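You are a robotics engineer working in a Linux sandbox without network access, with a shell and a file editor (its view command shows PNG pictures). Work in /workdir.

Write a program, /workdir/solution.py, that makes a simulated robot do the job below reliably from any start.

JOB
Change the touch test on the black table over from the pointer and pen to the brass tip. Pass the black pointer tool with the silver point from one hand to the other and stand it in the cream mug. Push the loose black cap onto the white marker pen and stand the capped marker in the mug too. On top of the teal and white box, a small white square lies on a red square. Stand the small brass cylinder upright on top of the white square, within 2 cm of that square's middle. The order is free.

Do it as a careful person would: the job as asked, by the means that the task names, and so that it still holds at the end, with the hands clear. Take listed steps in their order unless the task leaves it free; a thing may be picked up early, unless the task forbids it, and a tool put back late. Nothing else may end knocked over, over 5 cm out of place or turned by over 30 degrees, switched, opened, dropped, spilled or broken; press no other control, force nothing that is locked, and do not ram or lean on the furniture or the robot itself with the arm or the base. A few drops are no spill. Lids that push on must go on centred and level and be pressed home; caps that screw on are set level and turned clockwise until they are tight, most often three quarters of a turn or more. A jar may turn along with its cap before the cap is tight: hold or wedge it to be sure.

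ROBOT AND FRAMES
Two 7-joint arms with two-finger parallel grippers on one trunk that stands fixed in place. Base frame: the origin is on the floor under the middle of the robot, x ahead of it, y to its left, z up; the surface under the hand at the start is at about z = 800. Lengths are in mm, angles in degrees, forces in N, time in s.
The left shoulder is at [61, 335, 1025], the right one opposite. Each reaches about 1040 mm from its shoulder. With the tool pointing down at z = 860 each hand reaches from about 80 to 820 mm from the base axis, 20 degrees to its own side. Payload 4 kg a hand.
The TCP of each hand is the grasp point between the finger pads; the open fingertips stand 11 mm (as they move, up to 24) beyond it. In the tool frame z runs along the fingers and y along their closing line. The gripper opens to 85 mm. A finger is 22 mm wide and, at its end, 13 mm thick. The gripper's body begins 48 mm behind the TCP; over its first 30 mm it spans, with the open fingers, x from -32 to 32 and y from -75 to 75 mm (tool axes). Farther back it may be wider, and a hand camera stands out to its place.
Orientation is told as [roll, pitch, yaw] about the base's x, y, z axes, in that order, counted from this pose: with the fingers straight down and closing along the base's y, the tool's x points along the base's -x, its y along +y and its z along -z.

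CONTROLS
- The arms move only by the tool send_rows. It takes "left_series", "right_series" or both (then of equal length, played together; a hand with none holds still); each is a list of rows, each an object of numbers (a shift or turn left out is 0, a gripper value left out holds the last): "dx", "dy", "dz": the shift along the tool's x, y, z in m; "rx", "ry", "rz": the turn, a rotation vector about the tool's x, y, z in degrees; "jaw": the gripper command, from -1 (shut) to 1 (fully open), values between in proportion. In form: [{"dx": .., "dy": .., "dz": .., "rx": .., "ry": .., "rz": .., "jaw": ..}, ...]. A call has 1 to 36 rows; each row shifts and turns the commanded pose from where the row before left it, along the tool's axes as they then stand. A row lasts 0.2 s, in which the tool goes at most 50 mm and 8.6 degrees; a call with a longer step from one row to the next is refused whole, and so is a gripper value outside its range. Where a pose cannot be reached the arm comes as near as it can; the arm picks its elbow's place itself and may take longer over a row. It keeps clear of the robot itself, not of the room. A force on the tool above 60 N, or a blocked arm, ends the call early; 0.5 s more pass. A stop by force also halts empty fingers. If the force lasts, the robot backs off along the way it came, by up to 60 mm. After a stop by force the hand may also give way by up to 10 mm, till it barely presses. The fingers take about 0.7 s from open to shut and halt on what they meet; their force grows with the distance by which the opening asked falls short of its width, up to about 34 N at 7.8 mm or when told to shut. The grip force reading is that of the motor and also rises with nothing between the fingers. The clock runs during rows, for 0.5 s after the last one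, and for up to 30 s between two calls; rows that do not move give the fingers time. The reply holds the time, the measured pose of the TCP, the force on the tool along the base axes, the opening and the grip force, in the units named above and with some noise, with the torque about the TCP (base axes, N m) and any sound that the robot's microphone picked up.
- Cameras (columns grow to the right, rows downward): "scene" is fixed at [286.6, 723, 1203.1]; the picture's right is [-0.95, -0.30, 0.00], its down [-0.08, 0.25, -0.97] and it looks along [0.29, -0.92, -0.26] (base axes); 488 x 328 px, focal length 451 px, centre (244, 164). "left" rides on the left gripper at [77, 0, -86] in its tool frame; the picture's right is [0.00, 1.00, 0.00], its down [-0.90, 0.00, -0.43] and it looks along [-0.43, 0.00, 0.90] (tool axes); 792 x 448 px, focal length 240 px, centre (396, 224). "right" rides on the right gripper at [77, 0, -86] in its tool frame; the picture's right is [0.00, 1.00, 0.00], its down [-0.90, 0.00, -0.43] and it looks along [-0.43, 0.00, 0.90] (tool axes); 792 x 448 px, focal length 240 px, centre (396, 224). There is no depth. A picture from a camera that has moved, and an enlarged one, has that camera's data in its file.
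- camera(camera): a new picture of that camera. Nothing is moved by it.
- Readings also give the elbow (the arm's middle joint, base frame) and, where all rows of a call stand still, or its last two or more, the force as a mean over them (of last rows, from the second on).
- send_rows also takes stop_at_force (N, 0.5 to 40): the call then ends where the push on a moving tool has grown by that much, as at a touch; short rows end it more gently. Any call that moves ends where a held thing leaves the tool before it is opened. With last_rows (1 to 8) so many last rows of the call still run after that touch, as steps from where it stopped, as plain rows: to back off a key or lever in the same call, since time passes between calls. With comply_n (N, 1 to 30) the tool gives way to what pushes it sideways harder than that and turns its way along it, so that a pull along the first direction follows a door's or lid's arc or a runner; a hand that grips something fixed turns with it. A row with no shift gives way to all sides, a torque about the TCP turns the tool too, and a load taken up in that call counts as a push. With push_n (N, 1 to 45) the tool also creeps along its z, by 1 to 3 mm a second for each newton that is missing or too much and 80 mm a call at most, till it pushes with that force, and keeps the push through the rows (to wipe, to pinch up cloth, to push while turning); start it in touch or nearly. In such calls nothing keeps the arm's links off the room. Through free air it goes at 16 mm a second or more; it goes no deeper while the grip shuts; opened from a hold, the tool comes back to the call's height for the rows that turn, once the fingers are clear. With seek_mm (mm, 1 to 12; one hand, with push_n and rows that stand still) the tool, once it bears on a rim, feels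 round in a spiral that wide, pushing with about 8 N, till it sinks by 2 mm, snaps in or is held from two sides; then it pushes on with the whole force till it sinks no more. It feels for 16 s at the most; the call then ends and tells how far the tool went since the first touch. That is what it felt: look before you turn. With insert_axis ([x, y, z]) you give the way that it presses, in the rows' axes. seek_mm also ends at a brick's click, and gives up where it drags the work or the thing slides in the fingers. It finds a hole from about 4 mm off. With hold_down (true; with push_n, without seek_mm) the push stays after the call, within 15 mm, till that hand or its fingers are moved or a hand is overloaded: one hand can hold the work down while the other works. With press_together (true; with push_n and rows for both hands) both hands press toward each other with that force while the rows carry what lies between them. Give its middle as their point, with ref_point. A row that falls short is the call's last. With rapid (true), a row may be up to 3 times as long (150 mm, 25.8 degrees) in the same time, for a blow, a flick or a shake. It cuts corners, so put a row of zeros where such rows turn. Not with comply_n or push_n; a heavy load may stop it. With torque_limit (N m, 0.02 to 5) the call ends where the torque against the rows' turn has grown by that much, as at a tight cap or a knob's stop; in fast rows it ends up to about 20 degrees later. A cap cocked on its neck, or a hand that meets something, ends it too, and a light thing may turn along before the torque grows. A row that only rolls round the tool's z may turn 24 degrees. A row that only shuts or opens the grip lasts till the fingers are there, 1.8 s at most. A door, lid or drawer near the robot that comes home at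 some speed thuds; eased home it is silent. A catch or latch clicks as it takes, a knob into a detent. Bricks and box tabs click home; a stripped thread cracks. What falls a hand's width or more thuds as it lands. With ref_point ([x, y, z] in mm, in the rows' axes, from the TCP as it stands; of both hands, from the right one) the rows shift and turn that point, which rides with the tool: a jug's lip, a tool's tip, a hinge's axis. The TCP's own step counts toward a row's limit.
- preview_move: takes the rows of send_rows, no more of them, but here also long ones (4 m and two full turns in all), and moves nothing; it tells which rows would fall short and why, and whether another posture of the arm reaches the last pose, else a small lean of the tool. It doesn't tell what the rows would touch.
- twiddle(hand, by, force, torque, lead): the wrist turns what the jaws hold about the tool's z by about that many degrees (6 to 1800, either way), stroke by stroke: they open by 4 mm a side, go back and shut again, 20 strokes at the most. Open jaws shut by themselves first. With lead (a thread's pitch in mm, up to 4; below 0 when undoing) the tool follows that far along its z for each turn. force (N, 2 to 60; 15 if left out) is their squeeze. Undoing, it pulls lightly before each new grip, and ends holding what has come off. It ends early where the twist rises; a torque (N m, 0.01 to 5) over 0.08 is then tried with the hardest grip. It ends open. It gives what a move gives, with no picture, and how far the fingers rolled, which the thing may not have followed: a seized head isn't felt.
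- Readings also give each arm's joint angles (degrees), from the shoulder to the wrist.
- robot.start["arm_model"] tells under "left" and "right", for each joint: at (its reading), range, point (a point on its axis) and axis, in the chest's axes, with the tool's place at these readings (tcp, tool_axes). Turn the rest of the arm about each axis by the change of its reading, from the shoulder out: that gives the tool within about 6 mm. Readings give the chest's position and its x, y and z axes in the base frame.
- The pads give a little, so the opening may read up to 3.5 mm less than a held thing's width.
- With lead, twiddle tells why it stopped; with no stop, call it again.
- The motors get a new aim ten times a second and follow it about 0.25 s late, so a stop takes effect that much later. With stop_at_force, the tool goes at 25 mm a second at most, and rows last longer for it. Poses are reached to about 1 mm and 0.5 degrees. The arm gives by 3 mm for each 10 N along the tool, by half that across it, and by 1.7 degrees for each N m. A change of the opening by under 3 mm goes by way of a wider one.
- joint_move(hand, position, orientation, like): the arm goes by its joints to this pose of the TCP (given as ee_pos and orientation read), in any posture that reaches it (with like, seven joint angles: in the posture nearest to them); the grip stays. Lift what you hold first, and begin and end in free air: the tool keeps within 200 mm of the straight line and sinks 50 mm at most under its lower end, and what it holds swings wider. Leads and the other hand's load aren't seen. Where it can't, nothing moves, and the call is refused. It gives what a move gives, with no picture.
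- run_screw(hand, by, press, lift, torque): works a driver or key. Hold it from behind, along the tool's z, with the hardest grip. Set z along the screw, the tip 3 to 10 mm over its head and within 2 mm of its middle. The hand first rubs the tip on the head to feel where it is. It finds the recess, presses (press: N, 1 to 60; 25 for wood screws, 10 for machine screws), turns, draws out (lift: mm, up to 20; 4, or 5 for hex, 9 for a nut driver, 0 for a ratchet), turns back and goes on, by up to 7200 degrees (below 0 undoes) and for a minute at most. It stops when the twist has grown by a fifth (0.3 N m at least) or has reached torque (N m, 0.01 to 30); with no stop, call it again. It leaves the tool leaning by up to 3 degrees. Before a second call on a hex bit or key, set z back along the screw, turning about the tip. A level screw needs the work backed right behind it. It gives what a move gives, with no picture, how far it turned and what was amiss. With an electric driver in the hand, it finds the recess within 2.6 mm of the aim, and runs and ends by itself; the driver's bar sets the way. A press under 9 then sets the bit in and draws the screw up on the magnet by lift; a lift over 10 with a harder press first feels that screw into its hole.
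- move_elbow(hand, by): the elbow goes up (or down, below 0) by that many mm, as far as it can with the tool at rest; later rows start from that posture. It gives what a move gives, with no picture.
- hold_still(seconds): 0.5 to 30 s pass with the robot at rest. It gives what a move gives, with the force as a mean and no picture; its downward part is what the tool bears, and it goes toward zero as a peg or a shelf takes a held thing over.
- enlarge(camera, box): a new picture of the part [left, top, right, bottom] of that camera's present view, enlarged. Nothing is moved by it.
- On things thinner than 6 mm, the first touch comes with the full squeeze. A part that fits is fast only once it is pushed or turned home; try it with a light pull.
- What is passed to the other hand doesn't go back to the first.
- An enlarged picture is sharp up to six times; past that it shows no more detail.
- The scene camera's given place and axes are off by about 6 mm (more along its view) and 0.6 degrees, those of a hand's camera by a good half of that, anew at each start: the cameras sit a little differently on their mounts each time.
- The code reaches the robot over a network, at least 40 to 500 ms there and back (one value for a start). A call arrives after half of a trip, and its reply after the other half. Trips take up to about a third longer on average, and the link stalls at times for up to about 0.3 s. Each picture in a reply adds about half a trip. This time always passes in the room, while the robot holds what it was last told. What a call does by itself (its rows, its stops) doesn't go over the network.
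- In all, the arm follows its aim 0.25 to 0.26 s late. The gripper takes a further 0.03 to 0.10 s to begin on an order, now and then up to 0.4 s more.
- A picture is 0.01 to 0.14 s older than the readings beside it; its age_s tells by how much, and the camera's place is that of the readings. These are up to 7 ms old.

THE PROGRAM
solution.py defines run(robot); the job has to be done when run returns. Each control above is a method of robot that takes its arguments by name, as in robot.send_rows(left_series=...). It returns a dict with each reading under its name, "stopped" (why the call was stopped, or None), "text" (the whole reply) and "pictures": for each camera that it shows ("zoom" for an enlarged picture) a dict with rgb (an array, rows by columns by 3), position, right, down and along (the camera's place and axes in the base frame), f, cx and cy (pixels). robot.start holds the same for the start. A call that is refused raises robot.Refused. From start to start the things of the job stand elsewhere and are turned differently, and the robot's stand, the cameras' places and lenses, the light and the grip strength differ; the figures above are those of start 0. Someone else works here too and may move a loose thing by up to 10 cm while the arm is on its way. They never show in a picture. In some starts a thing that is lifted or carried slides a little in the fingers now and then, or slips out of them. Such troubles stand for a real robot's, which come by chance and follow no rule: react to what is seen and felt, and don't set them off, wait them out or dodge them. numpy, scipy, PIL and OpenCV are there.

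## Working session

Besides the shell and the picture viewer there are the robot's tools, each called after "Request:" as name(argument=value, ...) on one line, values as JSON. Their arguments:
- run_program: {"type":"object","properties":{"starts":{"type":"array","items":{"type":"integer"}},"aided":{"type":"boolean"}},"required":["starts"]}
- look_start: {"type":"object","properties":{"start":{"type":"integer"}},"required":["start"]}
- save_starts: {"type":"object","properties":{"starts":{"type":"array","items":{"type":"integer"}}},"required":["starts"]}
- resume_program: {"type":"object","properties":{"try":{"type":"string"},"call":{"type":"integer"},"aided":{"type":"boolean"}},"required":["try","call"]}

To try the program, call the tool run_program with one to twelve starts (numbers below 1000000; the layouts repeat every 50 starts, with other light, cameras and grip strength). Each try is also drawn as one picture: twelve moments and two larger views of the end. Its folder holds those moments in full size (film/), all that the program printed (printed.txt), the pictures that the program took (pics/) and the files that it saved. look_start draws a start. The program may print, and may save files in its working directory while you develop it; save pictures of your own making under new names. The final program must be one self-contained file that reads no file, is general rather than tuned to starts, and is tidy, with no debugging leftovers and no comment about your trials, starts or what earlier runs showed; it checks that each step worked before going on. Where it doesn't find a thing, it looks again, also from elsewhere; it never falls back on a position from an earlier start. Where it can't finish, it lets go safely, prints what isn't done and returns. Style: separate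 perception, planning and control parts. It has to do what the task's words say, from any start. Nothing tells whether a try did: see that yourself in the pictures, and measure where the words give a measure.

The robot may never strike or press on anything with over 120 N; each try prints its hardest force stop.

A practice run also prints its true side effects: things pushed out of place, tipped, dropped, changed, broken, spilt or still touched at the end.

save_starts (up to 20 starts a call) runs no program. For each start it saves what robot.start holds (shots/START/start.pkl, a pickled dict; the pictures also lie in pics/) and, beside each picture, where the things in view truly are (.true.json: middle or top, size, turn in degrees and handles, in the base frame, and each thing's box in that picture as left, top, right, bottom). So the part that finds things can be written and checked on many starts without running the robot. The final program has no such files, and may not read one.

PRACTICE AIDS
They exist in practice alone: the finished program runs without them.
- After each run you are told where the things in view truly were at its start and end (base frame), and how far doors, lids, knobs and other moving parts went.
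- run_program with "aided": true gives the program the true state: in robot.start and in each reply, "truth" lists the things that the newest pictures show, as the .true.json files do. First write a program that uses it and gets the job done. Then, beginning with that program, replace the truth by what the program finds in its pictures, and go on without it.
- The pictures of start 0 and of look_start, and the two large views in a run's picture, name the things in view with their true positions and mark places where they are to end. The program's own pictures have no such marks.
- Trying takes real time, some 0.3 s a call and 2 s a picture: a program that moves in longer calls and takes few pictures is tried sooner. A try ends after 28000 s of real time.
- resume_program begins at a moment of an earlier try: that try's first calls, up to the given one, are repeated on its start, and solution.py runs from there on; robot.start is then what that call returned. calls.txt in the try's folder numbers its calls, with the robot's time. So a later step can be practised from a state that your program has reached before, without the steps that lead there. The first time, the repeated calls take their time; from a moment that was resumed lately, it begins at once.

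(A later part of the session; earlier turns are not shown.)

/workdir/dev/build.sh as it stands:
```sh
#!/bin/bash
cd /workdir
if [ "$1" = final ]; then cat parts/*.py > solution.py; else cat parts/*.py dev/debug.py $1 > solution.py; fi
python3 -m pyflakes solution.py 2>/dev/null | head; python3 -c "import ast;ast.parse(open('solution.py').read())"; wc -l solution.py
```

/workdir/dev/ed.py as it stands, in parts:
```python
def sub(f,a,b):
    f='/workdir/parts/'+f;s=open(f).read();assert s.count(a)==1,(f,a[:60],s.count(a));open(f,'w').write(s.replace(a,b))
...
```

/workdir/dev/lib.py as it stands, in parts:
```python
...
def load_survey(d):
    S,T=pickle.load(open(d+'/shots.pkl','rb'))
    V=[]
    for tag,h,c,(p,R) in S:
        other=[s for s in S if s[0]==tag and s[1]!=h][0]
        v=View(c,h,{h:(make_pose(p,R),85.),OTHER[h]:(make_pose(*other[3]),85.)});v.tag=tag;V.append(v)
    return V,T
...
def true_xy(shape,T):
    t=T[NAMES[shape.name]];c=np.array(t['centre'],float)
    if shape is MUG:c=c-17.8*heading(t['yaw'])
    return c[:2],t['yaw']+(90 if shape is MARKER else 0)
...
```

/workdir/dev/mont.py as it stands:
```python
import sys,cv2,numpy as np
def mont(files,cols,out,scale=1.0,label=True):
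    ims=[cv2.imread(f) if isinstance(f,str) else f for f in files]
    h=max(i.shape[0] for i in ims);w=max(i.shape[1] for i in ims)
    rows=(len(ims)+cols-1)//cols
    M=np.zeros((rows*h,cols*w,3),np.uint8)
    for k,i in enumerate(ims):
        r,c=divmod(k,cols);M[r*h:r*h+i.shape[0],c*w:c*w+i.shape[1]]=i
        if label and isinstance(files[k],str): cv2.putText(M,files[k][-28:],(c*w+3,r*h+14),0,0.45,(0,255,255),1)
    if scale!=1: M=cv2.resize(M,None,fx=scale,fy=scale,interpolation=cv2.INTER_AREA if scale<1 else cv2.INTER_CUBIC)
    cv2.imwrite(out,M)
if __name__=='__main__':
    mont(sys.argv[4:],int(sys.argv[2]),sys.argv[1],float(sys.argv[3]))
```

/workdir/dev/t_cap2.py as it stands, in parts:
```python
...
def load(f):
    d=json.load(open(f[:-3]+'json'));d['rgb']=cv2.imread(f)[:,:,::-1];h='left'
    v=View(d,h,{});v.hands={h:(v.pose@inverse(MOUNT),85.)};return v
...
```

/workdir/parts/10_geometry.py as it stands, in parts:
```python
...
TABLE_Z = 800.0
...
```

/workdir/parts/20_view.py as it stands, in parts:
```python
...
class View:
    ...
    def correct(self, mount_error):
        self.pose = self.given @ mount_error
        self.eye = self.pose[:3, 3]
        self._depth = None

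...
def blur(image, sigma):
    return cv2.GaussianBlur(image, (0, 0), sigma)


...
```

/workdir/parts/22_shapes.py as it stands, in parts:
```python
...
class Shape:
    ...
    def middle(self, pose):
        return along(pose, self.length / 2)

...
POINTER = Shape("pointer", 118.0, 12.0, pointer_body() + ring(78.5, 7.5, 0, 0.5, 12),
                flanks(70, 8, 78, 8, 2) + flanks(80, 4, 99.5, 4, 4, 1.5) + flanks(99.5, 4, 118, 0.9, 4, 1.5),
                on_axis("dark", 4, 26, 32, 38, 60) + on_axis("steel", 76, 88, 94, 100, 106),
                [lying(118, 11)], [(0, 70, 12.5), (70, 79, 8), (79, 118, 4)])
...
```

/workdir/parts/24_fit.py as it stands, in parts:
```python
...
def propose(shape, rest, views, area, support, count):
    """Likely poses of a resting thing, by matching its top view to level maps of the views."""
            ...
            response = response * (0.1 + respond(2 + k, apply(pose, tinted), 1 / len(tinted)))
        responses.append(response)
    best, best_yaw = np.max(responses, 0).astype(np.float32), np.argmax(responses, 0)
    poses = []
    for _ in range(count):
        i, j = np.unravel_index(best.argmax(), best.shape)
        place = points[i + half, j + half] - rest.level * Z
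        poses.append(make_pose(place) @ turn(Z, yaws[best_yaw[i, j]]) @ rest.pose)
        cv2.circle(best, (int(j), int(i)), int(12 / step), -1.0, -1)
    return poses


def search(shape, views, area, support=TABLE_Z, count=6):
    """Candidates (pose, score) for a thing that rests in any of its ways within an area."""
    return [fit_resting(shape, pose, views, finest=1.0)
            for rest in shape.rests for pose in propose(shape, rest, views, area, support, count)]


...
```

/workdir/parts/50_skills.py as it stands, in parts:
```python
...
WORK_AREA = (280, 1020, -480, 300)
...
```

```bash
cd /workdir && cat parts/50_skills.py
```

```text
# --- skills: moving about, keeping track of things, picking, putting and meeting ------

WORK_AREA = (280, 1020, -480, 300)
TABLE_AREA = (220, 1030, -700, 400)
BOX_AREA = (500, 900, 50, 450)
SURVEY = [{"left": tool_pose((400, 170, 1040), 0, 0, -90), "right": tool_pose((400, -200, 1040), 0, 0, 90)},
          {"left": tool_pose((420, 110, 1020), 20, -20, 0), "right": tool_pose((420, -220, 1020), 20, 10, 0)},
          {"left": tool_pose((600, 40, 1020), 35, -25, -10), "right": tool_pose((620, -230, 1020), 35, 10, 0)}]
LEAST_SCORE = {POINTER: 0.28, MARKER: 0.28, CAPPED: 0.28, CAP: 0.33, BRASS: 0.32, MUG: 0.36,
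               BOX: 0.45, WHITE_SQUARE: 0.34}
EXPECTED_BONUS = DOUBT = 0.08
LEAST_HELD_SCORE = 0.12
LOOSE_THINGS = (MUG, MARKER, CAPPED, POINTER, BRASS, CAP)


def outline_points(shape, pose):
    return np.vstack([apply(pose, shape.points), along(pose, shape.length)])


def spots_over(area, counts):
    """Middles of the cells into which an area of the table is cut."""
    x, y = grid(*[np.linspace(low, high, 2 * count + 1)[1::2] for low, high, count in zip(area[::2], area[1::2], counts)])
    return np.column_stack([x, y, np.full(len(x), TABLE_Z)])


class Skills:
    """Steps that join perception, planning and control; each raises Trouble if it does not work."""

    def __init__(self, robot):
        self.arms = Arms(robot)
        self.eyes = Eyes(self.arms)
        self.scene = Scene()
        self.placed = set()
        self.first_hand = {}

    # Moving about

    def body(self, hand, opening=None):
        return hand_spheres(max(self.arms.opening(hand), opening or 0.0), self.scene.loads.get(hand))

    def arm_solids(self, hand):
        return arm_solids(hand, self.arms.tool(hand), self.arms.opening(hand), self.scene.loads.get(hand),
                          self.arms.elbow(hand))

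    def route(self, hand, goal, others, onward=(), opening=None):
        """Waypoints that lead past the other solids to a goal from which the hand can go onward, or None."""
        ways = routes(hand, self.arms.tool(hand), goal, self.body(hand, opening), self.scene.solids() + others)
        return next((way[1:] for way in ways[:3] if self.arms.can_follow(hand, [*way[1:], *onward])), None)

    def follow(self, hand, waypoints, opening=None):
        loaded = hand in self.scene.loads
        self.arms.move(hand, waypoints, None if loaded else opening, step=30.0 if loaded else 45.0)
        self.check_holds()

    def travel(self, hand, goal, onward=(), opening=None):
        """Take a hand to a goal; returns whether there was a way."""
        waypoints = self.route(hand, goal, self.arm_solids(OTHER[hand]), onward, opening)
        if waypoints:
            self.follow(hand, waypoints, opening)
        return bool(waypoints)

    def go_home(self, hand, home=HOME):
        for rise in (0, 60, 120, 0, 60):
            goal = shifted(home[hand], rise * Z)
            if distance_between(self.arms.tool(hand), goal) < 30 or self.travel(hand, goal):
                return
            self.arms.feel(hand, backed_off(self.arms.tool(hand), 35), 10.0)
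        raise Trouble(f"the {hand} hand finds no way back")

    def room_for(self, plan, tool):
        """The gap between a hand at work on a plan and the other arm with its hand at tool."""
        other = OTHER[plan.hand]
        solids = arm_solids(other, tool, self.arms.opening(other), self.scene.loads.get(other))
        return clearance(np.array([plan.hover, plan.tool]), self.body(plan.hand, plan.opening), solids, plan.hand, 100.0).min()

    def make_way(self, plan):
        other = OTHER[plan.hand]
        self.go_home(other, HOME if self.room_for(plan, HOME[other]) > 70 else ASIDE)

    def first_that(self, works, plans, most=8):
        """The first plan for which works is true; plans much like one that has failed are passed over."""
        failed = []
        for plan in plans:
            if all(other.hand != plan.hand or distance_between(other.tool, plan.tool) > 25 for other in failed):
                if works(plan):
                    return plan
                failed.append(plan)
                if len(failed) == most:
                    break
        raise Trouble("no way was found to get there")

    def approach(self, plan):
        """Take a hand to a plan's hover, with the other hand out of its way; returns whether there was a way."""
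        hand, opening = plan.hand, None if plan.hand in self.scene.loads else plan.opening
        if self.room_for(plan, self.arms.tool(OTHER[hand])) > 25 and self.travel(hand, plan.hover, [plan.tool], opening):
            return True
        self.make_way(plan)
        return self.travel(hand, plan.hover, [plan.tool], opening)

    def back_off(self, hand, distance=60.0):
        self.arms.move(hand, [backed_off(self.arms.tool(hand), distance)], step=20.0)

    def note_losses(self):
        """Forget loads that are no longer between the fingers; returns their shapes."""
        lost = []
        for hand, load in list(self.scene.loads.items()):
            if self.arms.opening(hand) < 2 * load.shape.radius - 5.5 or "left the tool" in str(self.arms.reply.get("stopped")):
                self.arms.wait()
            if self.arms.opening(hand) < 3:
                del self.scene.loads[hand]
                pose = self.arms.just_passed(hand) @ load.grip
                self.scene.last_seen[load.shape] = shifted(pose, (TABLE_Z - load.shape.middle(pose)[2]) * Z)
                lost.append(load.shape)
        return lost

    def check_holds(self):
        for shape in self.note_losses():
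            raise Trouble(f"the {shape.name} slipped out of the fingers")

    def grips(self, hand, shape):
        return -4.5 < self.arms.opening(hand) - 2 * shape.radius < 4

    # Keeping track of things

    def survey(self):
        """Views of the whole table, with which the cameras are calibrated."""
        views = [self.eyes.view(hand, self.arms.robot.start["pictures"][hand]) for hand in HANDS]
        for poses in SURVEY:
            if self.arms.send({hand: self.arms.path(hand, [poses[hand]], 45.0) for hand in HANDS}):
                break
            views += [self.eyes.wide(hand) for hand in HANDS]
        self.eyes.mount_errors = calibrate(views)
        return views

    def is_explained(self, shape, fit, views):
        """Whether something else that is known accounts for a find."""
        middle = shape.middle(fit[0])
        for other, pose in self.scene.poses.items():
            if other is not shape and any(solid.distance(middle) < 0 for solid in self.scene.solids_of(other)):
                if other in self.placed or other not in LOOSE_THINGS:
                    return True
                if fit_resting(other, pose, views, 3.0, 1.0)[1] - LEAST_SCORE[other] > fit[1] - LEAST_SCORE[shape] - 0.1:
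                    return True
        return False

    def candidates(self, shape, views, area):
        """Fits (pose, score) of a thing on whatever it may rest on."""
        poses = self.scene.poses
        if shape is BOX:
            return [(pose @ turn(Z, 180 * (pose[0, 0] < 0)), score) for pose, score in search(BOX, views, area, count=3)]
        if shape is WHITE_SQUARE:
            return search(shape, views, area, poses[BOX][2, 3], 3)
        found = search(shape, views, area)
        for support, reach in ((BOX, (-111, 111, -165, 165)), (WHITE_SQUARE, (-15, 15, -15, 15))):
            if shape in self.scene.last_seen and support in poses:
                found += search(shape, views, np.repeat(poses[support][:2, 3], 2) + reach, poses[support][2, 3], 2)
        found = sorted((fit for fit in found if fit[1] > LEAST_SCORE[shape] - DOUBT), key=lambda fit: -fit[1])
        return list(itertools.islice((fit for fit in found if not self.is_explained(shape, fit, views)), 3))

    def second_look(self, shape, fit, views):
        """A doubtful find, judged anew with an enlargement if a camera is still in place."""
        pose, score = fit
        wides = [view for view in views_of(shape, pose, views) if self.eyes.is_current(view)]
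        if score > LEAST_SCORE[shape] + 2 * DOUBT or not wides:
            return fit
        return fit_resting(shape, pose, views + self.eyes.close(wides[0], outline_points(shape, pose)), reach=3.0)

    def recognise(self, shape, views, area):
        """Look for a resting thing where it was and within an area; returns whether it was found."""
        scene = self.scene
        pose, score, before = None, 0.0, scene.poses.get(shape, scene.last_seen.get(shape))
        if shape in scene.poses:
            pose, score = fit_resting(shape, before, views)
            pose, score = pose if score > LEAST_SCORE[shape] else before, score + EXPECTED_BONUS
        for fit in self.candidates(shape, views, area):
            if fit[1] > score:
                pose, score = best_fit([(pose, score), self.second_look(shape, fit, views)])
        if score < LEAST_SCORE[shape]:
            return False
        moved = shape not in scene.poses or distance_between(pose, before) > 10
        if pose is not before:
            pose = fit_resting(shape, pose, views, reach=1.5, finest=0.3)[0]
        scene.poses[shape] = way_round(shape, pose, before) if shape in (BRASS, CAP) else pose
        scene.last_seen.pop(shape, None)
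        if shape is MUG and moved:
            scene.handle = handle_bearing(scene.poses[MUG], views)
        return True

    def look(self, hand, shape, pose):
        wide = self.eyes.wide(hand)
        return [wide] + self.eyes.close(wide, outline_points(shape, pose))

    def watch(self, hand, point, keep_from=(), **wishes):
        """Take a hand to where its camera sees a point."""
        screens = self.scene.solids() + list(keep_from)
        solids = screens + self.arm_solids(OTHER[hand])
        opening = None if hand in self.scene.loads else FULL_OPENING
        plans = look_plans(hand, self.arms.tool(hand), point, self.body(hand, opening), solids,
                           screens if keep_from else solids, **wishes)
        self.first_that(lambda plan: self.travel(hand, plan.tool, opening=opening), plans)

    def peer_at(self, point, **wishes):
        """Have the best placed hand look at a point, with the other one out of the way; returns that hand."""
        hand = min(HANDS, key=lambda h: np.linalg.norm(point - SHOULDER[h]) + 400 * (h in self.scene.loads))
        self.go_home(OTHER[hand])
        self.watch(hand, point, **wishes)
        return hand

    def find(self, shape):
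        """Look for a thing whose place is not known: round where it was last, then all over the table."""
        if shape in self.scene.poses:
            return
        spots = spots_over(BOX_AREA, (1, 2)) if shape in (BOX, WHITE_SQUARE) else spots_over(TABLE_AREA, (3, 4))
        first = shape.middle(self.scene.last_seen[shape]) if shape in self.scene.last_seen else spots.mean(0)
        ring_round = [first + 110 * heading(angle) for angle in (0, 120, 240)]
        views = []
        for spot in [first, first, *ring_round, *sorted(spots, key=lambda spot: np.linalg.norm(spot - first))]:
            try:
                hand = self.peer_at(spot + 20 * Z, used=[view.eye for view in views[-1:]], slant=20)
            except Trouble:
                self.check_holds()
                continue
            views.append(self.eyes.wide(hand))
            if self.recognise(shape, views[-1:], around(spot, 200)):
                return
        raise Trouble(f"the {shape.name} was not found")

    def confirm(self, shape, views):
        """Make sure that a thing is where these views show it, and follow neighbours that have been moved."""
        scene = self.scene
        middle = shape.middle(scene.poses[shape])
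        if not self.recognise(shape, views, around(middle, 40 if shape is WHITE_SQUARE else 120)):
            scene.forget(shape)
            raise Trouble(f"the {shape.name} is no longer where it was")
        for other in LOOSE_THINGS:
            if other is shape or other in self.placed or other not in scene.poses:
                continue
            pose = scene.poses[other]
            if np.linalg.norm(other.middle(pose) - middle) < 260 and views_of(other, pose, views):
                if fit_resting(other, pose, views, 3.0, 1.0)[1] + EXPECTED_BONUS < LEAST_SCORE[other]:
                    self.recognise(other, views, around(other.middle(pose), 120))

    def measure_grip(self, hand, wides):
        """Measure how a thing sits in a hand, from enlargements of both cameras' views."""
        load = self.scene.loads[hand]
        points = outline_points(load.shape, self.arms.tool(hand) @ load.grip)
        views = [view for wide in wides for view in self.eyes.close(wide, points)]
        grip, score = fit_held(load.shape, load.grip, views, hand) if views else (load.grip, 0.0)
        if score > LEAST_HELD_SCORE:
            load.grip = grip

    # Picking and putting

    def pick(self, shape, planner):
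        """Pick a thing up by the first of planner()'s plans that can be carried out; returns the hand."""
        def approach_alone(plan):
            self.set_aside(plan.hand)
            self.make_way(plan)
            return self.approach(plan)

        for _ in range(4):
            self.find(shape)
            plan, expected = self.first_that(approach_alone, planner()), self.scene.poses[shape]
            self.confirm(shape, self.look(plan.hand, shape, expected))
            if distance_between(self.scene.poses[shape], expected) < 12:
                break
        else:
            raise Trouble(f"the {shape.name} does not stay in one place")
        hand, goal = plan.hand, self.scene.poses[shape] @ inverse(expected) @ plan.tool
        self.arms.move(hand, [backed_off(goal, 45)])
        self.arms.settle(hand, backed_off(goal, 45))
        if self.arms.feel(hand, goal, 5.0) and distance_between(self.arms.tool(hand), goal) > 4:
            self.back_off(hand)
            raise Trouble(f"the fingers met something on their way to the {shape.name}")
        self.arms.settle(hand, goal)
        self.close_on(shape, plan)
        self.arms.move(hand, [shifted(goal, 10 * Z), backed_off(shifted(goal, 10 * Z), 40)])
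        self.check_holds()
        return hand

    def close_on(self, shape, plan):
        """Shut the fingers on a resting thing, and feel and see whether they hold it as planned."""
        hand, poses = plan.hand, self.scene.poses
        self.arms.set_opening(hand, 0.0)
        self.first_hand.setdefault(shape, hand)
        held, slide = self.arms.tool(hand) @ plan.grip, 0.0
        if shape.length > 100:
            slide = slide_along(shape, held, self.eyes.wide(hand), LEAST_SCORE[shape])
        if not self.grips(hand, shape) or abs(slide) > 14:
            poses[shape] = held @ make_pose(slide * Z)
            self.arms.set_opening(hand, plan.opening)
            self.back_off(hand)
            raise Trouble(f"the fingers did not close properly on the {shape.name}")
        del poses[shape]
        self.scene.loads[hand] = Load(shape, plan.grip @ make_pose(slide * Z))

    def lower(self, plan):
        """Lower a load until it touches; returns how far above its planned place it stopped."""
        self.arms.settle(plan.hand, plan.hover)
        self.arms.feel(plan.hand, shifted(plan.tool, -12 * Z), 3.0, gently=20.0)
        self.check_holds()
        return self.arms.tool(plan.hand)[2, 3] - plan.tool[2, 3]

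    def let_go(self, plan):
        """Open the fingers a little and draw them back; the thing is taken to stay as it was held."""
        hand = plan.hand
        load = self.scene.loads.pop(hand)
        self.scene.poses[load.shape] = self.arms.tool(hand) @ load.grip
        self.arms.set_opening(hand, plan.opening)
        self.back_off(hand)

    def lay_down(self, hand, taker, choices):
        """Lay a held thing on a free part of the table, where the taker can pick it up in one of the chosen ways."""
        load = self.scene.loads[hand]
        goals, costs = table_goals(self.scene, taker, load, choices)
        plan = self.first_that(self.approach, put_plans(self.scene, hand, self.arms.tool(hand), load, goals, costs, 35))
        self.lower(plan)
        self.let_go(plan)
        middle = load.shape.middle(self.scene.poses[load.shape])
        self.scene.forget(load.shape)
        self.recognise(load.shape, [self.eyes.wide(hand)], around(middle, 80))

    def set_aside(self, hand):
        if hand in self.scene.loads:
            self.lay_down(hand, hand, ANYHOW[self.scene.loads[hand].shape])

    def ways_to_take(self, shape, hands, wanted, helpers=()):
        """Plans to pick a thing up as wanted, or in any way in order to lay it down for a new grasp."""
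        def plans(takers, choices, extra=0.0):
            for hand in takers:
                frames, costs = choices(hand)
                costs = costs + REGRASP_COST * (hand in self.scene.loads)
                yield pick_plans(self.scene, hand, self.arms.tool(hand), shape, (frames, costs + extra))

        direct = heapq.merge(*plans(hands, wanted), key=lambda plan: plan.cost)
        for plan in direct:
            if plan.cost > REGRASP_COST + 0.5:
                fetching = plans([*hands, *helpers], lambda _: ANYHOW[shape], REGRASP_COST)
                yield from heapq.merge([plan], direct, *fetching, key=lambda plan: plan.cost)
                return
            yield plan
        yield from heapq.merge(*plans([*hands, *helpers], lambda _: ANYHOW[shape], REGRASP_COST), key=lambda plan: plan.cost)

    def take(self, shape, hands, wanted, usable, helpers=()):
        """Have one of these hands hold a thing in a usable way, laying it down for a new grasp if need be.

        wanted(hand) gives the grasps that suit what comes next; helpers may fetch what is out of reach.
        """
        for _ in range(3):
            hand = self.scene.holder(shape) or self.pick(shape, lambda: self.ways_to_take(shape, hands, wanted, helpers))
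            if hand in hands and usable(hand, self.scene.loads[hand]):
                return hand
            hands = [hand] if hand in hands else hands
            self.lay_down(hand, hands[0], wanted(hands[0]))
        raise Trouble(f"no usable grasp of the {shape.name} was found")

    def bring_over(self, hand, target, planner):
        """Carry a load to its hover over a target and have the other hand check both; returns the plan."""
        watcher, load = OTHER[hand], self.scene.loads[hand]
        self.find(target)
        plan, watched_at = self.first_that(self.approach, planner()), None
        for _ in range(4):
            if watched_at is None or distance_between(self.arms.tool(watcher), watched_at) > 10:
                busy = [solid for tool in (plan.hover, plan.tool) for solid in arm_solids(hand, tool, plan.opening)]
                self.watch(watcher, load.shape.middle(plan.hover @ load.grip), busy, facing=plan.tool[:3, 1])
                watched_at = self.arms.tool(watcher)
            wides = [self.eyes.wide(h) for h in HANDS]
            self.measure_grip(hand, wides)
            points = outline_points(target, self.scene.poses[target])
            self.confirm(target, [view for wide in wides for view in self.eyes.close(wide, points, 120.0)] or wides)
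            before = self.arms.tool(hand)
            plan = self.first_that(self.approach, planner())
            if distance_between(plan.hover, before) < 30:
                return plan
        raise Trouble(f"the hand does not come to rest over the {target.name}")

    # Working with both hands

    def meet(self, plans):
        """Bring both hands to their hovers; returns the plan of the hand that is to come closer."""
        def approach_both(plan):
            holder, partner, load = plan.hand, plan.partner, self.scene.loads[plan.hand]
            if clearance(plan.tool[None], self.body(holder), self.arm_solids(partner.hand), holder)[0] < 10:
                self.go_home(partner.hand)
            first = self.route(holder, plan.tool, self.arm_solids(partner.hand), [plan.tool @ make_pose(-70 * Z)])
            waiting = arm_solids(holder, plan.tool, self.arms.opening(holder), load)
            if not (first and self.route(partner.hand, partner.hover, waiting, [partner.tool], partner.opening)):
                return False
            self.follow(holder, first)
            return self.travel(partner.hand, partner.hover, [partner.tool], partner.opening)

        return self.first_that(approach_both, plans).partner

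    def held_pose(self, hand):
        return self.arms.tool(hand) @ self.scene.loads[hand].grip

    def hand_on(self, giver, load):
        """Open the giver's fingers, draw them back and make sure that the other hand has the load."""
        del self.scene.loads[giver]
        self.scene.loads[OTHER[giver]] = load
        self.arms.set_opening(giver, 2 * load.shape.radius + 18)
        self.arms.move(giver, [self.arms.tool(giver) @ make_pose(-70 * Z)])
        self.check_holds()

    def take_over_pointer(self, giver):
        """Close the other hand on the held pointer; returns its load."""
        receiver = OTHER[giver]
        plan = self.meet(handover_plans(self.scene, giver, self.scene.loads[giver]))
        expected = plan.tool @ plan.grip
        self.measure_grip(giver, [self.eyes.wide(hand) for hand in HANDS])
        change = self.held_pose(giver) @ inverse(expected)
        hover, goal = change @ plan.hover, change @ plan.tool
        holding = hand_solids(self.arms.tool(giver), self.arms.opening(giver))
        if clearance(np.array([hover, goal]), hand_spheres(plan.opening), holding).min() < 0:
            raise Trouble("the pointer has slid too far to be taken as planned")
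        self.arms.move(receiver, [hover])
        self.arms.settle(receiver, hover)
        if not self.arms.feel(receiver, goal, 4.0):
            self.arms.settle(receiver, goal)
            self.arms.set_opening(receiver, 0.0)
        if not (self.grips(giver, POINTER) and self.grips(receiver, POINTER)):
            self.arms.set_opening(receiver, plan.opening)
            self.arms.move(receiver, [hover])
            raise Trouble(f"the {receiver} hand did not get hold of the pointer")
        return Load(POINTER, inverse(self.arms.tool(receiver)) @ self.held_pose(giver))

    def aim_cap(self, marker_hand):
        """Line the cap up in front of the nib; returns the cap hand's pose with the cap home."""
        cap_hand, loads = OTHER[marker_hand], self.scene.loads
        self.meet(capping_plans(self.scene, marker_hand, loads[marker_hand], loads[cap_hand]))
        for _ in range(4):
            wides = [self.eyes.wide(hand) for hand in HANDS]
            for hand in HANDS:
                self.measure_grip(hand, wides)
            marker, now = self.held_pose(marker_hand), self.arms.tool(cap_hand)
            seats = marker @ seated(np.arange(0, 360, 0.5)) @ inverse(loads[cap_hand].grip)
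            seat = seats[np.argmin(distance_between(seats, now, lever=1000.0))]
            peek, hover = shifted(seat, peek_shift(seat, marker[:3, 2])), shifted(seat, CAP_STANDOFF * marker[:3, 2])
            holding = hand_solids(self.arms.tool(marker_hand), self.arms.opening(marker_hand))
            if clearance(np.array([peek, hover, seat]), hand_spheres(2 * CAP.radius), holding).min() < 0:
                raise Trouble("marker or cap has slid too far for the hands to come together")
            steady = distance_between(peek, now) < 12
            self.arms.move(cap_hand, [peek, hover] if steady else [shifted(now, 25 * marker[:3, 2]), peek])
            self.check_holds()
            if steady:
                self.arms.settle(cap_hand, hover)
                return seat
        raise Trouble("the cap could not be lined up with the marker")

    def press_cap(self, marker_hand):
        """Push the cap home and try it with a light pull; returns the cap hand's load."""
        cap_hand, arms = OTHER[marker_hand], self.arms
        seat, axis = self.aim_cap(marker_hand), self.held_pose(marker_hand)[:3, 2]
        arms.nudge(cap_hand, np.zeros(3))
        unloaded = arms.force(cap_hand) - arms.force(marker_hand)

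        def push():
            return (arms.force(cap_hand) - arms.force(marker_hand) - unloaded) @ axis / 2

        def gap():
            return (arms.tool(cap_hand) - seat)[:3, 3] @ axis

        arms.sounds = ""
        arms.feel(cap_hand, shifted(seat, 3 * axis), 9.0)
        fast = False
        if gap() < 18:
            for _ in range(20):
                if push() > 30 or gap() < -16 or "snap" in arms.sounds:
                    break
                arms.nudge(cap_hand, -2.0 * axis)
                self.check_holds()
            trial = 3.0 if "snap" in arms.sounds else 8.0
            for _ in range(14):
                arms.nudge(cap_hand, axis * max(push() / 3, 2.0))
                fast = push() < -trial
                if fast:
                    break
        if not fast:
            arms.move(cap_hand, [shifted(seat, CAP_STANDOFF * axis)], step=10.0)
            raise Trouble("the cap did not go on")
        arms.nudge(cap_hand, -3.0 * axis)
        self.check_holds()
        return Load(CAPPED, self.scene.loads[cap_hand].grip @ inverse(seated(0.0)))
```

```bash
cd /workdir && cat dev/debug.py dev/lib.py dev/t_det.py dev/t_x.py dev/s_cap.py dev/lg.sh dev/ed.py; ls runs
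```

```text
# ---------------------------------------------------------------- development logging
import pickle, time, traceback
np.set_printoptions(precision=1, suppress=True, linewidth=250)
_LOG = open('log.txt', 'a')
_J = [None]
_DUMP = []
_NAMES = {'pointer': 'black pointer tool', 'marker': 'white marker pen', 'capped marker': 'white marker pen', 'cap': 'black marker cap',
          'brass cylinder': 'brass test cylinder', 'mug': 'mug', 'box': 'teal and white box', 'white square': 'white square'}
_T = {}
_N = [0]
def _log(*a):
    print(f"[{_N[0]} {_J[0].arms.reply.get('time_s', 0):.0f}s c{time.process_time():.0f}]", *a, file=_LOG, flush=True)
def _desc(hand, t):
    z = t[:3, 2]
    return f'{hand[0]}{t[:3,3].round()} tilt {angle_between(-Z,z):.0f} az {bearing(z):.0f} tw {twist_of(hand,t):.0f}'
def _gd(g):
    return f'o{g[:3,3]} ax{np.degrees(np.arctan2(g[0,2],g[2,2])):.1f}'
class _Spy:
    def __init__(self, robot):
        self._r, self.start, self.Refused = robot, robot.start, robot.Refused
    def __getattr__(self, name):
        f = getattr(self._r, name)
        def call(**k):
            r = f(**k); _N[0] += 1
            for t in r.get('truth') or []: _T[t['name']] = t
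            ex = [l for l in r['text'].split('\n') if l and not l.startswith(('left_', 'right_', 'chest', 'time_s')) and 'allow' not in l]
            if name == 'preview_move':
                if 'fall short' in r['text']: _log('  preview:', r['text'][:230].replace('\n', ' '))
            elif name not in ('camera', 'enlarge'):
                _J[0].arms.reply = r
                for h in HANDS:
                    if h + '_series' in k or k.get('hand') == h:
                        t = _J[0].arms.tool(h)
                        _log('   ', name[:4], len(k.get(h + '_series', [])), k.get('stop_at_force', ''), _desc(h, t), 'w', r[h + '_gripper_width'], r[h + '_grip_force'], 'F', r[h + '_ft_force'],
                             'q', np.round(r[h + '_joint angles']).astype(int).tolist(), 'de', int(np.linalg.norm(elbow_and_wrist(h, t)[0] - r[h + '_elbow'])), r['stopped'] or '', ex or '')
            return r
        return call
def _wrap(cls, name, before=None, after=None):
    f = getattr(cls, name)
    def g(self, *a, **k):
        if before: before(self, *a, **k)
        try:
            r = f(self, *a, **k)
        except Trouble as e:
            if not getattr(e, 'seen', 0): e.seen = 1; _log('TROUBLE in', name, e)
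            raise
        if after: after(self, r, *a, **k)
        return r
    setattr(cls, name, g)
def _nm(a): return ' '.join(x.name if isinstance(x, Shape) else x for x in a if isinstance(x, (Shape, str)))
for _n in 'pick lay_down bring_over take_over_pointer check_square press_cap aim_cap watch go_home let_go hand_on stow_pointer stow_marker set_brass check_mug confirm find lower'.split():
    if hasattr(Job, _n):
        _wrap(Job, _n, None if _n in ('find', 'go_home', 'confirm') else (lambda n: lambda s, *a, **k: _log(n, _nm(a)))(_n))
def _rec(s, r, shape, views, area):
    t = _T.get(_NAMES[shape.name]); p = s.scene.poses.get(shape)
    sc = None if p is None else round(fit_resting(shape, p, views, 0.3, 1.0)[1], 2)
    _log('  recognise', shape.name, r, sc, None if p is None else (shape.middle(p), round(float(bearing(p[:3, 2]))), round(p[2, 2])), t and (t['centre'], t['yaw'], t['tilt']))
    if not r: _dump('rec', shape=shape.name, views=views, area=area, pose=p, truth=t)
_wrap(Job, 'recognise', after=_rec)
def _dump(kind, views, **k):
    vs = [dict(png=cv2.imencode('.png', v.rgb)[1], f=v.f, cx=v.cx, cy=v.cy, pose=v.pose, hand=v.hand, hands=v.hands) for v in views]
    with open('dump.pkl', 'ab') as f: pickle.dump(dict(kind=kind, n=_N[0], views=vs, **k), f)
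_fit_held = fit_held
def fit_held(shape, grip, views, holder):
    g, s = _fit_held(shape, grip, views, holder)
    t = _T.get(_NAMES[shape.name]); w = _J[0].arms.tool(holder) @ g
    _log('  held', shape.name, holder, len(views), f'{s:.2f}', _gd(grip), '->', _gd(g), '| mid', along(w, 64.5 if shape is CAPPED else shape.length / 2), f'tilt {angle_between(w[:3,2], Z):.1f}', t and (t['centre'], t['yaw'], t['tilt']))
    _dump('held', views, shape=shape.name, grip=grip, fit=g, score=s, holder=holder, truth=t)
    return g, s
_fit_in_mug = fit_in_mug
def fit_in_mug(shape, mug, views, fd):
    p, s = _fit_in_mug(shape, mug, views, fd)
    t = _T.get(_NAMES[shape.name])
    _log('  in mug', shape.name, f'{s:.2f}', along(p, 64.5 if shape is CAPPED else shape.length / 2), f'tilt {angle_between(p[:3,2], Z):.1f}', t and (t['centre'], t['yaw'], t['tilt']))
    _dump('mug', views, shape=shape.name, mug=mug, fit=p, score=s, truth=t)
    return p, s
_wrap(Job, 'approach', lambda s, p: _log('  plan', f'{p.cost:.1f}', _desc(p.hand, p.tool), p.opening, '' if p.grip is None else _gd(p.grip)))
def run(robot):
    job = _J[0] = Job(_Spy(robot))
    for t in robot.start.get('truth') or []: _T[t['name']] = t
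    try:
        job.do()
    except Exception:
        _log(traceback.format_exc()); print(traceback.format_exc()[-600:])
    _log('END', [s.name for s in job.placed]); print('placed', len(job.placed), 'calls', _N[0], 'cpu', int(time.process_time()))
import glob,pickle,time,sys
src=''.join(open(f).read() for f in sorted(glob.glob('/workdir/parts/*.py')))
exec(compile(src,'parts','exec'),globals())
np.set_printoptions(precision=2,suppress=True,linewidth=200)
def load_survey(d):
    S,T=pickle.load(open(d+'/shots.pkl','rb'))
    V=[]
    for tag,h,c,(p,R) in S:
        other=[s for s in S if s[0]==tag and s[1]!=h][0]
        v=View(c,h,{h:(make_pose(p,R),85.),OTHER[h]:(make_pose(*other[3]),85.)});v.tag=tag;V.append(v)
    return V,T
NAMES={'pointer':'black pointer tool','marker':'white marker pen','cap':'black marker cap','brass cylinder':'brass test cylinder','mug':'mug','box':'teal and white box','red square':'red test square','white square':'white square'}
def true_xy(shape,T):
    t=T[NAMES[shape.name]];c=np.array(t['centre'],float)
    if shape is MUG:c=c-17.8*heading(t['yaw'])
    return c[:2],t['yaw']+(90 if shape is MARKER else 0)
def draw(view,shape,pose,im=None,col=(0,255,0),k=1):
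    if im is None: im=cv2.resize(view.rgb[:,:,::-1],None,fx=k,fy=k)
    p,t,w=shape.outline(apply(inverse(pose[None]),[view.eye])[:,0])
    for q in view.project(apply(pose,p[0][w[0]>0])):
        if abs(q).max()<1e4: cv2.circle(im,tuple(np.round((q+.5)*k-.5).astype(int).tolist()),1,col,-1)
    return im
SH={s.name:s for s in (POINTER,MARKER,CAPPED,CAP,BRASS,MUG,BOX,WHITE_SQUARE)}
def mkview(d):
    P=d['pose'];v=View(dict(rgb=cv2.imdecode(d['png'],1),f=d['f'],cx=d['cx'],cy=d['cy'],position=P[:3,3],right=P[:3,0],down=P[:3,1],along=P[:3,2]),d['hand'],d['hands']);return v
def dumps(run,kind=None):
    out=[]
    with open(f'/workdir/runs/{run}/dump.pkl','rb') as f:
        while True:
            try:d=pickle.load(f)
            except EOFError:break
            if kind in(None,d['kind']):
                d['views']=[mkview(v) for v in d['views']];d['shape']=SH[d['shape']];d['run']=run;out.append(d)
    return out
from mont import mont
from lib import *
cal=pickle.load(open('/workdir/dev/cal.pkl','rb'));R={}
for d in sorted(glob.glob('/workdir/runs/006_*')):
    V,T=load_survey(d)
    for v in V:v.correct(cal[d][v.hand])
    V=[v for v in V if v.tag[-1]!='z']
    for sh,sup,area in((BOX,800,(500,900,50,450)),(WHITE_SQUARE,880,(500,900,50,450)),(CAP,800,WORK_AREA),(BRASS,800,WORK_AREA),(POINTER,800,WORK_AREA),(MARKER,800,WORK_AREA),(MUG,800,WORK_AREA)):
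        if len(sys.argv)>1 and sh.name[:3] not in sys.argv[1]:continue
        xy,yaw=true_xy(sh,T)
        f=sorted(search(sh,V,area,sup,6 if sh.length else 3),key=lambda c:-c[1])
        err=np.array([np.linalg.norm(sh.middle(p)[:2]-xy) for p,s in f]);sc=np.array([s for p,s in f])
        R.setdefault(sh.name,[]).append((err[0],sc[err<6].max(initial=0),sc[err>25].max(initial=0)))
for k,v in R.items():
    v=np.array(v);print(k,'err',np.sort(v[:,0])[-3:],'true',np.sort(v[:,1])[[0,1,2,6,-1]],'false',np.sort(v[:,2])[-4:])
from lib import *
cal=pickle.load(open('/workdir/dev/cal.pkl','rb'))
for d in sorted(glob.glob('/workdir/runs/006_*')):
    V,T=load_survey(d)
    for v in V:v.correct(cal[d][v.hand])
    V=[v for v in V if v.tag[-1]!='z'];sh=POINTER
    xy,yaw=true_xy(sh,T)
    P=propose(sh,sh.rests[0],V,WORK_AREA,800,6)
    o=[(round(np.linalg.norm(sh.middle(p)[:2]-xy)),round(float(wrap(bearing(p[:3,2])-yaw))),round(fit_resting(sh,p,V,finest=1.)[1],2)) for p in P[:3]]
    p=make_pose((*xy,800))@turn(Z,yaw)@sh.rests[0].pose
    print(d[-7:],xy,yaw,o,view_scores(sh,fit_resting(sh,p,V,2)[0][None],V,.5).ravel())

_sl = Job.second_look
def _second(self, shape, fit, views):
    r = _sl(self, shape, fit, views); _log('   second', shape.name, shape.middle(fit[0]), f'{fit[1]:.2f} -> {r[1]:.2f}'); return r
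Job.second_look = _second
def _do(self):
    self.take_stock()
    for n in range(4):
      try:
        hand = self.pick(CAP, lambda: self.ways_to_take(CAP, HANDS, lambda _: ANYHOW[CAP]))
        t = self.arms.tool(hand)
        self.arms.move(hand, [turned_about(shifted(t, 20 * Z), t[:3, 3], 35 * unit(t[:3, 1] * (1, 1, 0)) * (1 if t[2,0] < 0.3 else -1))])
        self.arms.set_opening(hand, 40); self.arms.set_opening(hand, 0); self.note_losses()
        self.find(CAP)
        b = self.scene.poses[CAP]
        self.find_cap_mouth()
        _log('MOUTH', round(float(bearing(b[:3, 2]))), round(float(bearing(self.scene.poses[CAP][:3, 2]))))
      except Trouble as e: _log('T', e)
    self.go_home('left'); self.go_home('right')
Job.do = _do
#!/bin/bash
# compact log: lg.sh run [all]
f=$(ls -d /workdir/runs/$1*)
for d in $f; do echo "== $d"; if [ -z "$2" ]; then grep -v '     send\|     hold' $d/log.txt | grep -v '\] watch\|\] let_go\|\] lower' | sed 's/array//g; s/  */ /g' | cut -c1-210; else sed 's/array//g; s/  */ /g' $d/log.txt| cut -c1-220; fi; done
def sub(f,a,b):
    f='/workdir/parts/'+f;s=open(f).read();assert s.count(a)==1,(f,a[:60],s.count(a));open(f,'w').write(s.replace(a,b))
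def between(f,a,b,new):
    """replace from the start of a up to (not including) b"""
    f='/workdir/parts/'+f;s=open(f).read();assert s.count(a)==1,(f,a,s.count(a));i=s.index(a);j=len(s) if b is None else s.index(b,i+len(a));open(f,'w').write(s[:i]+new+s[j:])
003_start5
004_start2
005_start10
006_start0
006_start1
006_start11
006_start13
006_start15
006_start17
006_start19
006_start23
006_start29
006_start3
006_start5
006_start7
007_start5
008_start5
009_start11
010_start13
010_start16
011_start10
011_start16
011_start5
011_start9
012_start1
012_start12
012_start24
012_start8
013_start3
013_start7
014_start14
014_start53
014_start7
```

```bash
cd /workdir && diff <(sed -n '/^def edge_field/,/^def doubled/p;/^def propose/,/^def search/p' dev/parts_012/24_fit.py) <(sed -n '/^def edge_field/,/^def doubled/p;/^def propose/,/^def search/p' parts/24_fit.py); cd dev; time python3 t_x.py
```

```text
1,2c1,2
< def edge_field(rgb):
<     """Edge direction (as cosine and sine of twice its angle) times a saturating strength."""
---
> def edge_field(rgb, sharp):
>     """Edge direction (as cosine and sine of twice its angle) times a saturating strength; sharp leaves out soft shading."""
3a4
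>     image -= sharp * blur(image, 3.0)
9c10,11
<     floor = 0.7 * blur(strength, 4.0) + 1.2 * np.median(strength) + 0.005
---
>     usual = np.median(strength[rgb.any(-1)]) if rgb.any() else 0.0
>     floor = 0.7 * blur(strength, 4.0) + 1.2 * usual + 0.005
14c16
< def propose(shape, rest, views, area, support, count, step=2.0):
---
> def propose(shape, rest, views, area, support, count):
15a18,19
>     step = 1.0 if shape is CAP and rest.period else 2.0
>     count = round(count * 2 / step)
24c28
<         maps = maps + seen * np.dstack([edge_field(rgb)] + [tint_of(name, rgb) for name in shape.tints])
---
>         maps = maps + seen * np.dstack([edge_field(rgb, step < 2)] + [tint_of(name, rgb) for name in shape.tints])
_start0 [ 770. -274.] -89.0 [(236, -12, 0.24), (218, -1, 0.22), (216, -12, 0.2)] [0.05 0.18 0.   0.3  0.   0.   0.39 0.55]
_start1 [943.  80.] 108.0 [(393, -8, 0.21), (350, 162, 0.22), (5, 8, 0.45)] [0.   0.   0.   0.   0.   0.   0.55 0.46]
start11 [ 559. -100.] 108.0 [(4, 3, 0.52), (10, -13, 0.32), (16, 3, 0.36)] [0.45 0.46 0.   0.59 0.37 0.46 0.52 0.3 ]
start13 [919.  24.] -33.0 [(312, -57, 0.22), (310, -68, 0.25), (324, -52, 0.27)] [0.   0.   0.   0.   0.   0.   0.41 0.4 ]
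start15 [474. -90.] 57.0 [(3, 1, 0.52), (10, 6, 0.32), (101, -158, 0.21)] [0.5  0.38 0.   0.55 0.53 0.36 0.   0.  ]
start17 [775.  33.] 175.0 [(5, 0, 0.52), (75, 179, 0.24), (208, 95, 0.21)] [0.3  0.   0.45 0.   0.   0.02 0.55 0.49]
start19 [697.  -6.] -175.0 [(3, 0, 0.51), (165, 74, 0.2), (151, 74, 0.22)] [0.43 0.   0.21 0.   0.45 0.52 0.55 0.47]
start23 [740.  -9.] 27.0 [(1, -1, 0.48), (144, -128, 0.22), (158, -128, 0.2)] [0.33 0.25 0.3  0.15 0.09 0.1  0.54 0.41]
start29 [627. -57.] 82.0 [(3, 3, 0.52), (79, 177, 0.22), (64, 177, 0.25)] [0.32 0.35 0.   0.46 0.57 0.48 0.52 0.39]
_start3 [868. -35.] 28.0 [(300, -124, 0.24), (314, 72, 0.24), (295, -129, 0.21)] [0.   0.   0.   0.   0.   0.   0.45 0.35]
_start5 [506. -45.] 74.0 [(2, 0, 0.48), (11, 0, 0.34), (10, -11, 0.32)] [0.49 0.42 0.18 0.44 0.54 0.25 0.37 0.  ]
_start7 [741. -47.] 8.0 [(3, 3, 0.47), (180, -109, 0.2), (179, -82, 0.19)] [0.   0.26 0.   0.2  0.11 0.09 0.49 0.48]
real	0m29.431s
user	0m25.468s
sys	0m4.289s
```

```bash
cd /workdir/dev && cat > t_x2.py <<'E'
from lib import *
import lib
cal=pickle.load(open('/workdir/dev/cal.pkl','rb'))
def ef_old(rgb, sharp):
    image = blur(np.sqrt(rgb.astype(np.float32) + 15), 0.8)
    image -= sharp * blur(image, 3.0)
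    grey = image.mean(-1, keepdims=True)
    image = np.concatenate([grey, 0.35 * (image - grey)], -1)
    gx, gy = cv2.Sobel(image, cv2.CV_32F, 1, 0) / 8, cv2.Sobel(image, cv2.CV_32F, 0, 1) / 8
    xx, yy, xy = (gx * gx).sum(-1), (gy * gy).sum(-1), (gx * gy).sum(-1)
    strength = np.sqrt(xx + yy) + 1e-6
    floor = 0.7 * blur(strength, 4.0) + 1.2 * np.median(strength) + 0.005
    return np.stack([xx - yy, 2 * xy], -1) / (strength * (strength + floor))[..., None]
new=lib.edge_field
for d in sorted(glob.glob('/workdir/runs/006_*')):
    V,T=load_survey(d)
    for v in V:v.correct(cal[d][v.hand])
    V=[v for v in V if v.tag[-1]!='z'];sh=POINTER
    xy,yaw=true_xy(sh,T)
    out=[]
    for ef in (new,ef_old):
        lib.edge_field=ef
        P=propose(sh,sh.rests[0],V,WORK_AREA,800,15)
        e=[np.linalg.norm(sh.middle(p)[:2]-xy)<7 for p in P]
        out.append((e.index(True) if any(e) else None, sh.middle(P[0])[:2].round()))
    print(d[-7:],xy,out,T['teal and white box']['centre'])
E
time python3 t_x2.py
```

```text
_start0 [ 770. -274.] [(3, array([622., -90.])), (3, array([622., -90.]))] [703.0, 217.0, 840.0]
_start1 [943.  80.] [(2, array([ 622., -146.])), (2, array([614., -40.]))] [703.0, 267.0, 840.0]
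start11 [ 559. -100.] [(0, array([ 562., -102.])), (0, array([ 562., -102.]))] [703.0, 217.0, 840.0]
start13 [919.  24.] [(6, array([614., -40.])), (6, array([614., -40.]))] [703.0, 267.0, 840.0]
start15 [474. -90.] [(0, array([476., -88.])), (0, array([476., -88.]))] [653.0, 217.0, 840.0]
start17 [775.  33.] [(0, array([780.,  32.])), (0, array([780.,  32.]))] [653.0, 267.0, 840.0]
start19 [697.  -6.] [(0, array([700.,  -6.])), (0, array([700.,  -6.]))] [653.0, 217.0, 840.0]
start23 [740.  -9.] [(0, array([740.,  -8.])), (0, array([740.,  -8.]))] [703.0, 217.0, 840.0]
start29 [627. -57.] [(0, array([630., -56.])), (0, array([630., -56.]))] [653.0, 217.0, 840.0]
_start3 [868. -35.] [(3, array([568., -40.])), (4, array([568., -40.]))] [653.0, 267.0, 840.0]
_start5 [506. -45.] [(0, array([508., -44.])), (0, array([508., -44.]))] [653.0, 317.0, 840.0]
_start7 [741. -47.] [(0, array([744., -48.])), (0, array([744., -48.]))] [653.0, 217.0, 840.0]
real	0m34.365s
user	0m30.014s
sys	0m4.933s
```

```bash
cd /workdir/dev && cat > e1.py <<'E'
from ed import *
sub('24_fit.py','cv2.circle(best, (int(j), int(i)), int(12 / step), -1.0, -1)','cv2.circle(best, (int(j), int(i)), int(max(12, shape.length / 5) / step), -1.0, -1)')
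sub('24_fit.py','def search(shape, views, area, support=TABLE_Z, count=6):','def search(shape, views, area, support=TABLE_Z, count=8):')
sub('50_skills.py','CAP: 0.33,','CAP: 0.30,')
E
python3 e1.py; sed -i 's/6 if sh.length else 3/8 if sh.length else 3/' t_det.py; (python3 t_det.py poi,mar > o1.txt &  python3 t_det.py cap,bra,mug > o2.txt; wait); cat o1.txt o2.txt; python3 t_x2.py | cut -c1-60
```

```text
pointer err [1.41 1.41 1.41] true [0.39 0.4  0.45 0.48 0.52] false [0.25 0.25 0.26 0.27]
marker err [1.   1.41 1.41] true [0.39 0.4  0.4  0.43 0.46] false [0.23 0.24 0.24 0.24]
cap err [1.41 1.41 1.41] true [0.44 0.44 0.45 0.48 0.5 ] false [0.31 0.31 0.33 0.34]
brass cylinder err [1. 1. 1.] true [0.5  0.53 0.59 0.64 0.67] false [0.25 0.25 0.27 0.29]
mug err [1.12 1.27 1.77] true [0.57 0.6  0.6  0.63 0.65] false [0.16 0.16 0.16 0.19]
_start0 [ 770. -274.] [(2, array([622., -90.])), (2, array([
_start1 [943.  80.] [(2, array([ 622., -146.])), (2, array([
start11 [ 559. -100.] [(0, array([ 562., -102.])), (0, array
start13 [919.  24.] [(4, array([614., -40.])), (4, array([61
start15 [474. -90.] [(0, array([476., -88.])), (0, array([47
start17 [775.  33.] [(0, array([780.,  32.])), (0, array([78
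start19 [697.  -6.] [(0, array([700.,  -6.])), (0, array([70
start23 [740.  -9.] [(0, array([740.,  -8.])), (0, array([74
start29 [627. -57.] [(0, array([630., -56.])), (0, array([63
_start3 [868. -35.] [(3, array([568., -40.])), (3, array([56
_start5 [506. -45.] [(0, array([508., -44.])), (0, array([50
_start7 [741. -47.] [(0, array([744., -48.])), (0, array([74
```

```bash
cd /workdir && dev/build.sh dev/s_cap.py
```

```text
2201 solution.py
```

Request:
run_program(starts=[14,53], aided=true)

```text
start 14: the program ran to its end; ended at 187 s after 108 calls; force stops 0; side effects: none; picture: runs/015_start14/film.png
truly, at the start (base frame, mm): black pointer tool middle [802.0, 1.0, 811.0], turned -84.0 degrees; mug middle [569.0, -252.0, 847.0], turned -10.0 degrees; white marker pen middle [572.0, -86.0, 808.0], turned -2.0 degrees; brass test cylinder middle [497.0, 192.0, 820.0], turned 180.0 degrees; white square middle [640.0, 240.0, 894.0], turned 0.0 degrees; black marker cap middle [449.0, -130.0, 821.0], turned 0.0 degrees; lamp head middle [648.0, 335.0, 1375.0], turned to 0.0 degrees (shut -25.0, open 25.0); red test square middle [640.0, 240.0, 886.0], turned 0.0 degrees; teal and white box middle [653.0, 267.0, 840.0], turned -1.0 degrees; lower lamp arm middle [598.0, 563.0, 1084.0], turned to 0.0 degrees (shut -20.0, open 20.0); upper lamp arm middle [593.0, 569.0, 1245.0], turned to 0.0 degrees (shut -25.0, open 25.0); camera lead middle [828.0, 239.0, 1028.0]
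truly, at the end (base frame, mm): black pointer tool middle [802.0, 1.0, 811.0], turned -84.0 degrees; mug middle [569.0, -252.0, 847.0], turned -10.0 degrees; white marker pen middle [572.0, -86.0, 808.0], turned -2.0 degrees; brass test cylinder middle [497.0, 192.0, 820.0], turned 180.0 degrees; white square middle [640.0, 240.0, 894.0], turned 0.0 degrees; red test square middle [640.0, 240.0, 886.0], turned 0.0 degrees; black marker cap middle [386.0, -189.0, 808.0], turned 72.0 degrees; teal and white box middle [653.0, 267.0, 840.0], turned -1.0 degrees; lamp swivel foot middle [658.0, 478.0, 890.0], turned to 0.0 degrees (shut -60.0, open 60.0); lower lamp arm middle [598.0, 563.0, 1084.0], turned to 0.0 degrees (shut -20.0, open 20.0); camera lead middle [828.0, 239.0, 1028.0]; upper lamp arm middle [593.0, 569.0, 1245.0], turned to 0.0 degrees (shut -25.0, open 25.0)
truly, parts that move: lamp head turns from -25 (shut) to 25 (open) degrees: 0 at the start, 0 to 0 on the way, 0 at the end; lower lamp arm turns from -20 (shut) to 20 (open) degrees: 0 at the start, 0 to 0 on the way, 0 at the end; upper lamp arm turns from -25 (shut) to 25 (open) degrees: 0 at the start, 0 to 0 on the way, 0 at the end; lamp swivel foot turns from -60 (shut) to 60 (open) degrees: 0 at the start, 0 to 0 on the way, 0 at the end
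placed 0 calls 108 cpu 58

start 53: the program ran to its end; ended at 199 s after 99 calls; force stops 0; side effects: none; picture: runs/015_start53/film.png
truly, at the start (base frame, mm): black pointer tool middle [868.0, -35.0, 811.0], turned 28.0 degrees; mug middle [643.0, -187.0, 847.0], turned 88.0 degrees; white marker pen middle [572.0, -86.0, 808.0], turned -2.0 degrees; brass test cylinder middle [505.0, -74.0, 820.0], turned 128.0 degrees; white square middle [640.0, 240.0, 894.0], turned 0.0 degrees; black marker cap middle [449.0, -130.0, 821.0], turned 0.0 degrees; red test square middle [640.0, 240.0, 886.0], turned 0.0 degrees; lamp head middle [648.0, 335.0, 1375.0], turned to 0.0 degrees (shut -25.0, open 25.0); teal and white box middle [653.0, 267.0, 840.0], turned -1.0 degrees
truly, at the end (base frame, mm): black pointer tool middle [868.0, -35.0, 811.0], turned 28.0 degrees; mug middle [643.0, -187.0, 847.0], turned 88.0 degrees; white marker pen middle [572.0, -86.0, 808.0], turned -2.0 degrees; brass test cylinder middle [505.0, -74.0, 820.0], turned 128.0 degrees; white square middle [640.0, 240.0, 894.0], turned 0.0 degrees; red test square middle [640.0, 240.0, 886.0], turned 0.0 degrees; teal and white box middle [653.0, 267.0, 840.0], turned -1.0 degrees; lower lamp arm middle [598.0, 563.0, 1084.0], turned to 0.0 degrees (shut -20.0, open 20.0); black marker cap middle [311.0, 24.0, 808.0], turned -29.0 degrees; camera lead middle [828.0, 239.0, 1028.0]
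truly, parts that move: lamp head turns from -25 (shut) to 25 (open) degrees: 0 at the start, 0 to 0 on the way, 0 at the end; lamp swivel foot turns from -60 (shut) to 60 (open) degrees: 0 at the start, 0 to 0 on the way, 0 at the end; lower lamp arm turns from -20 (shut) to 20 (open) degrees: 0 at the start, 0 to 0 on the way, 0 at the end
placed 0 calls 99 cpu 56
```

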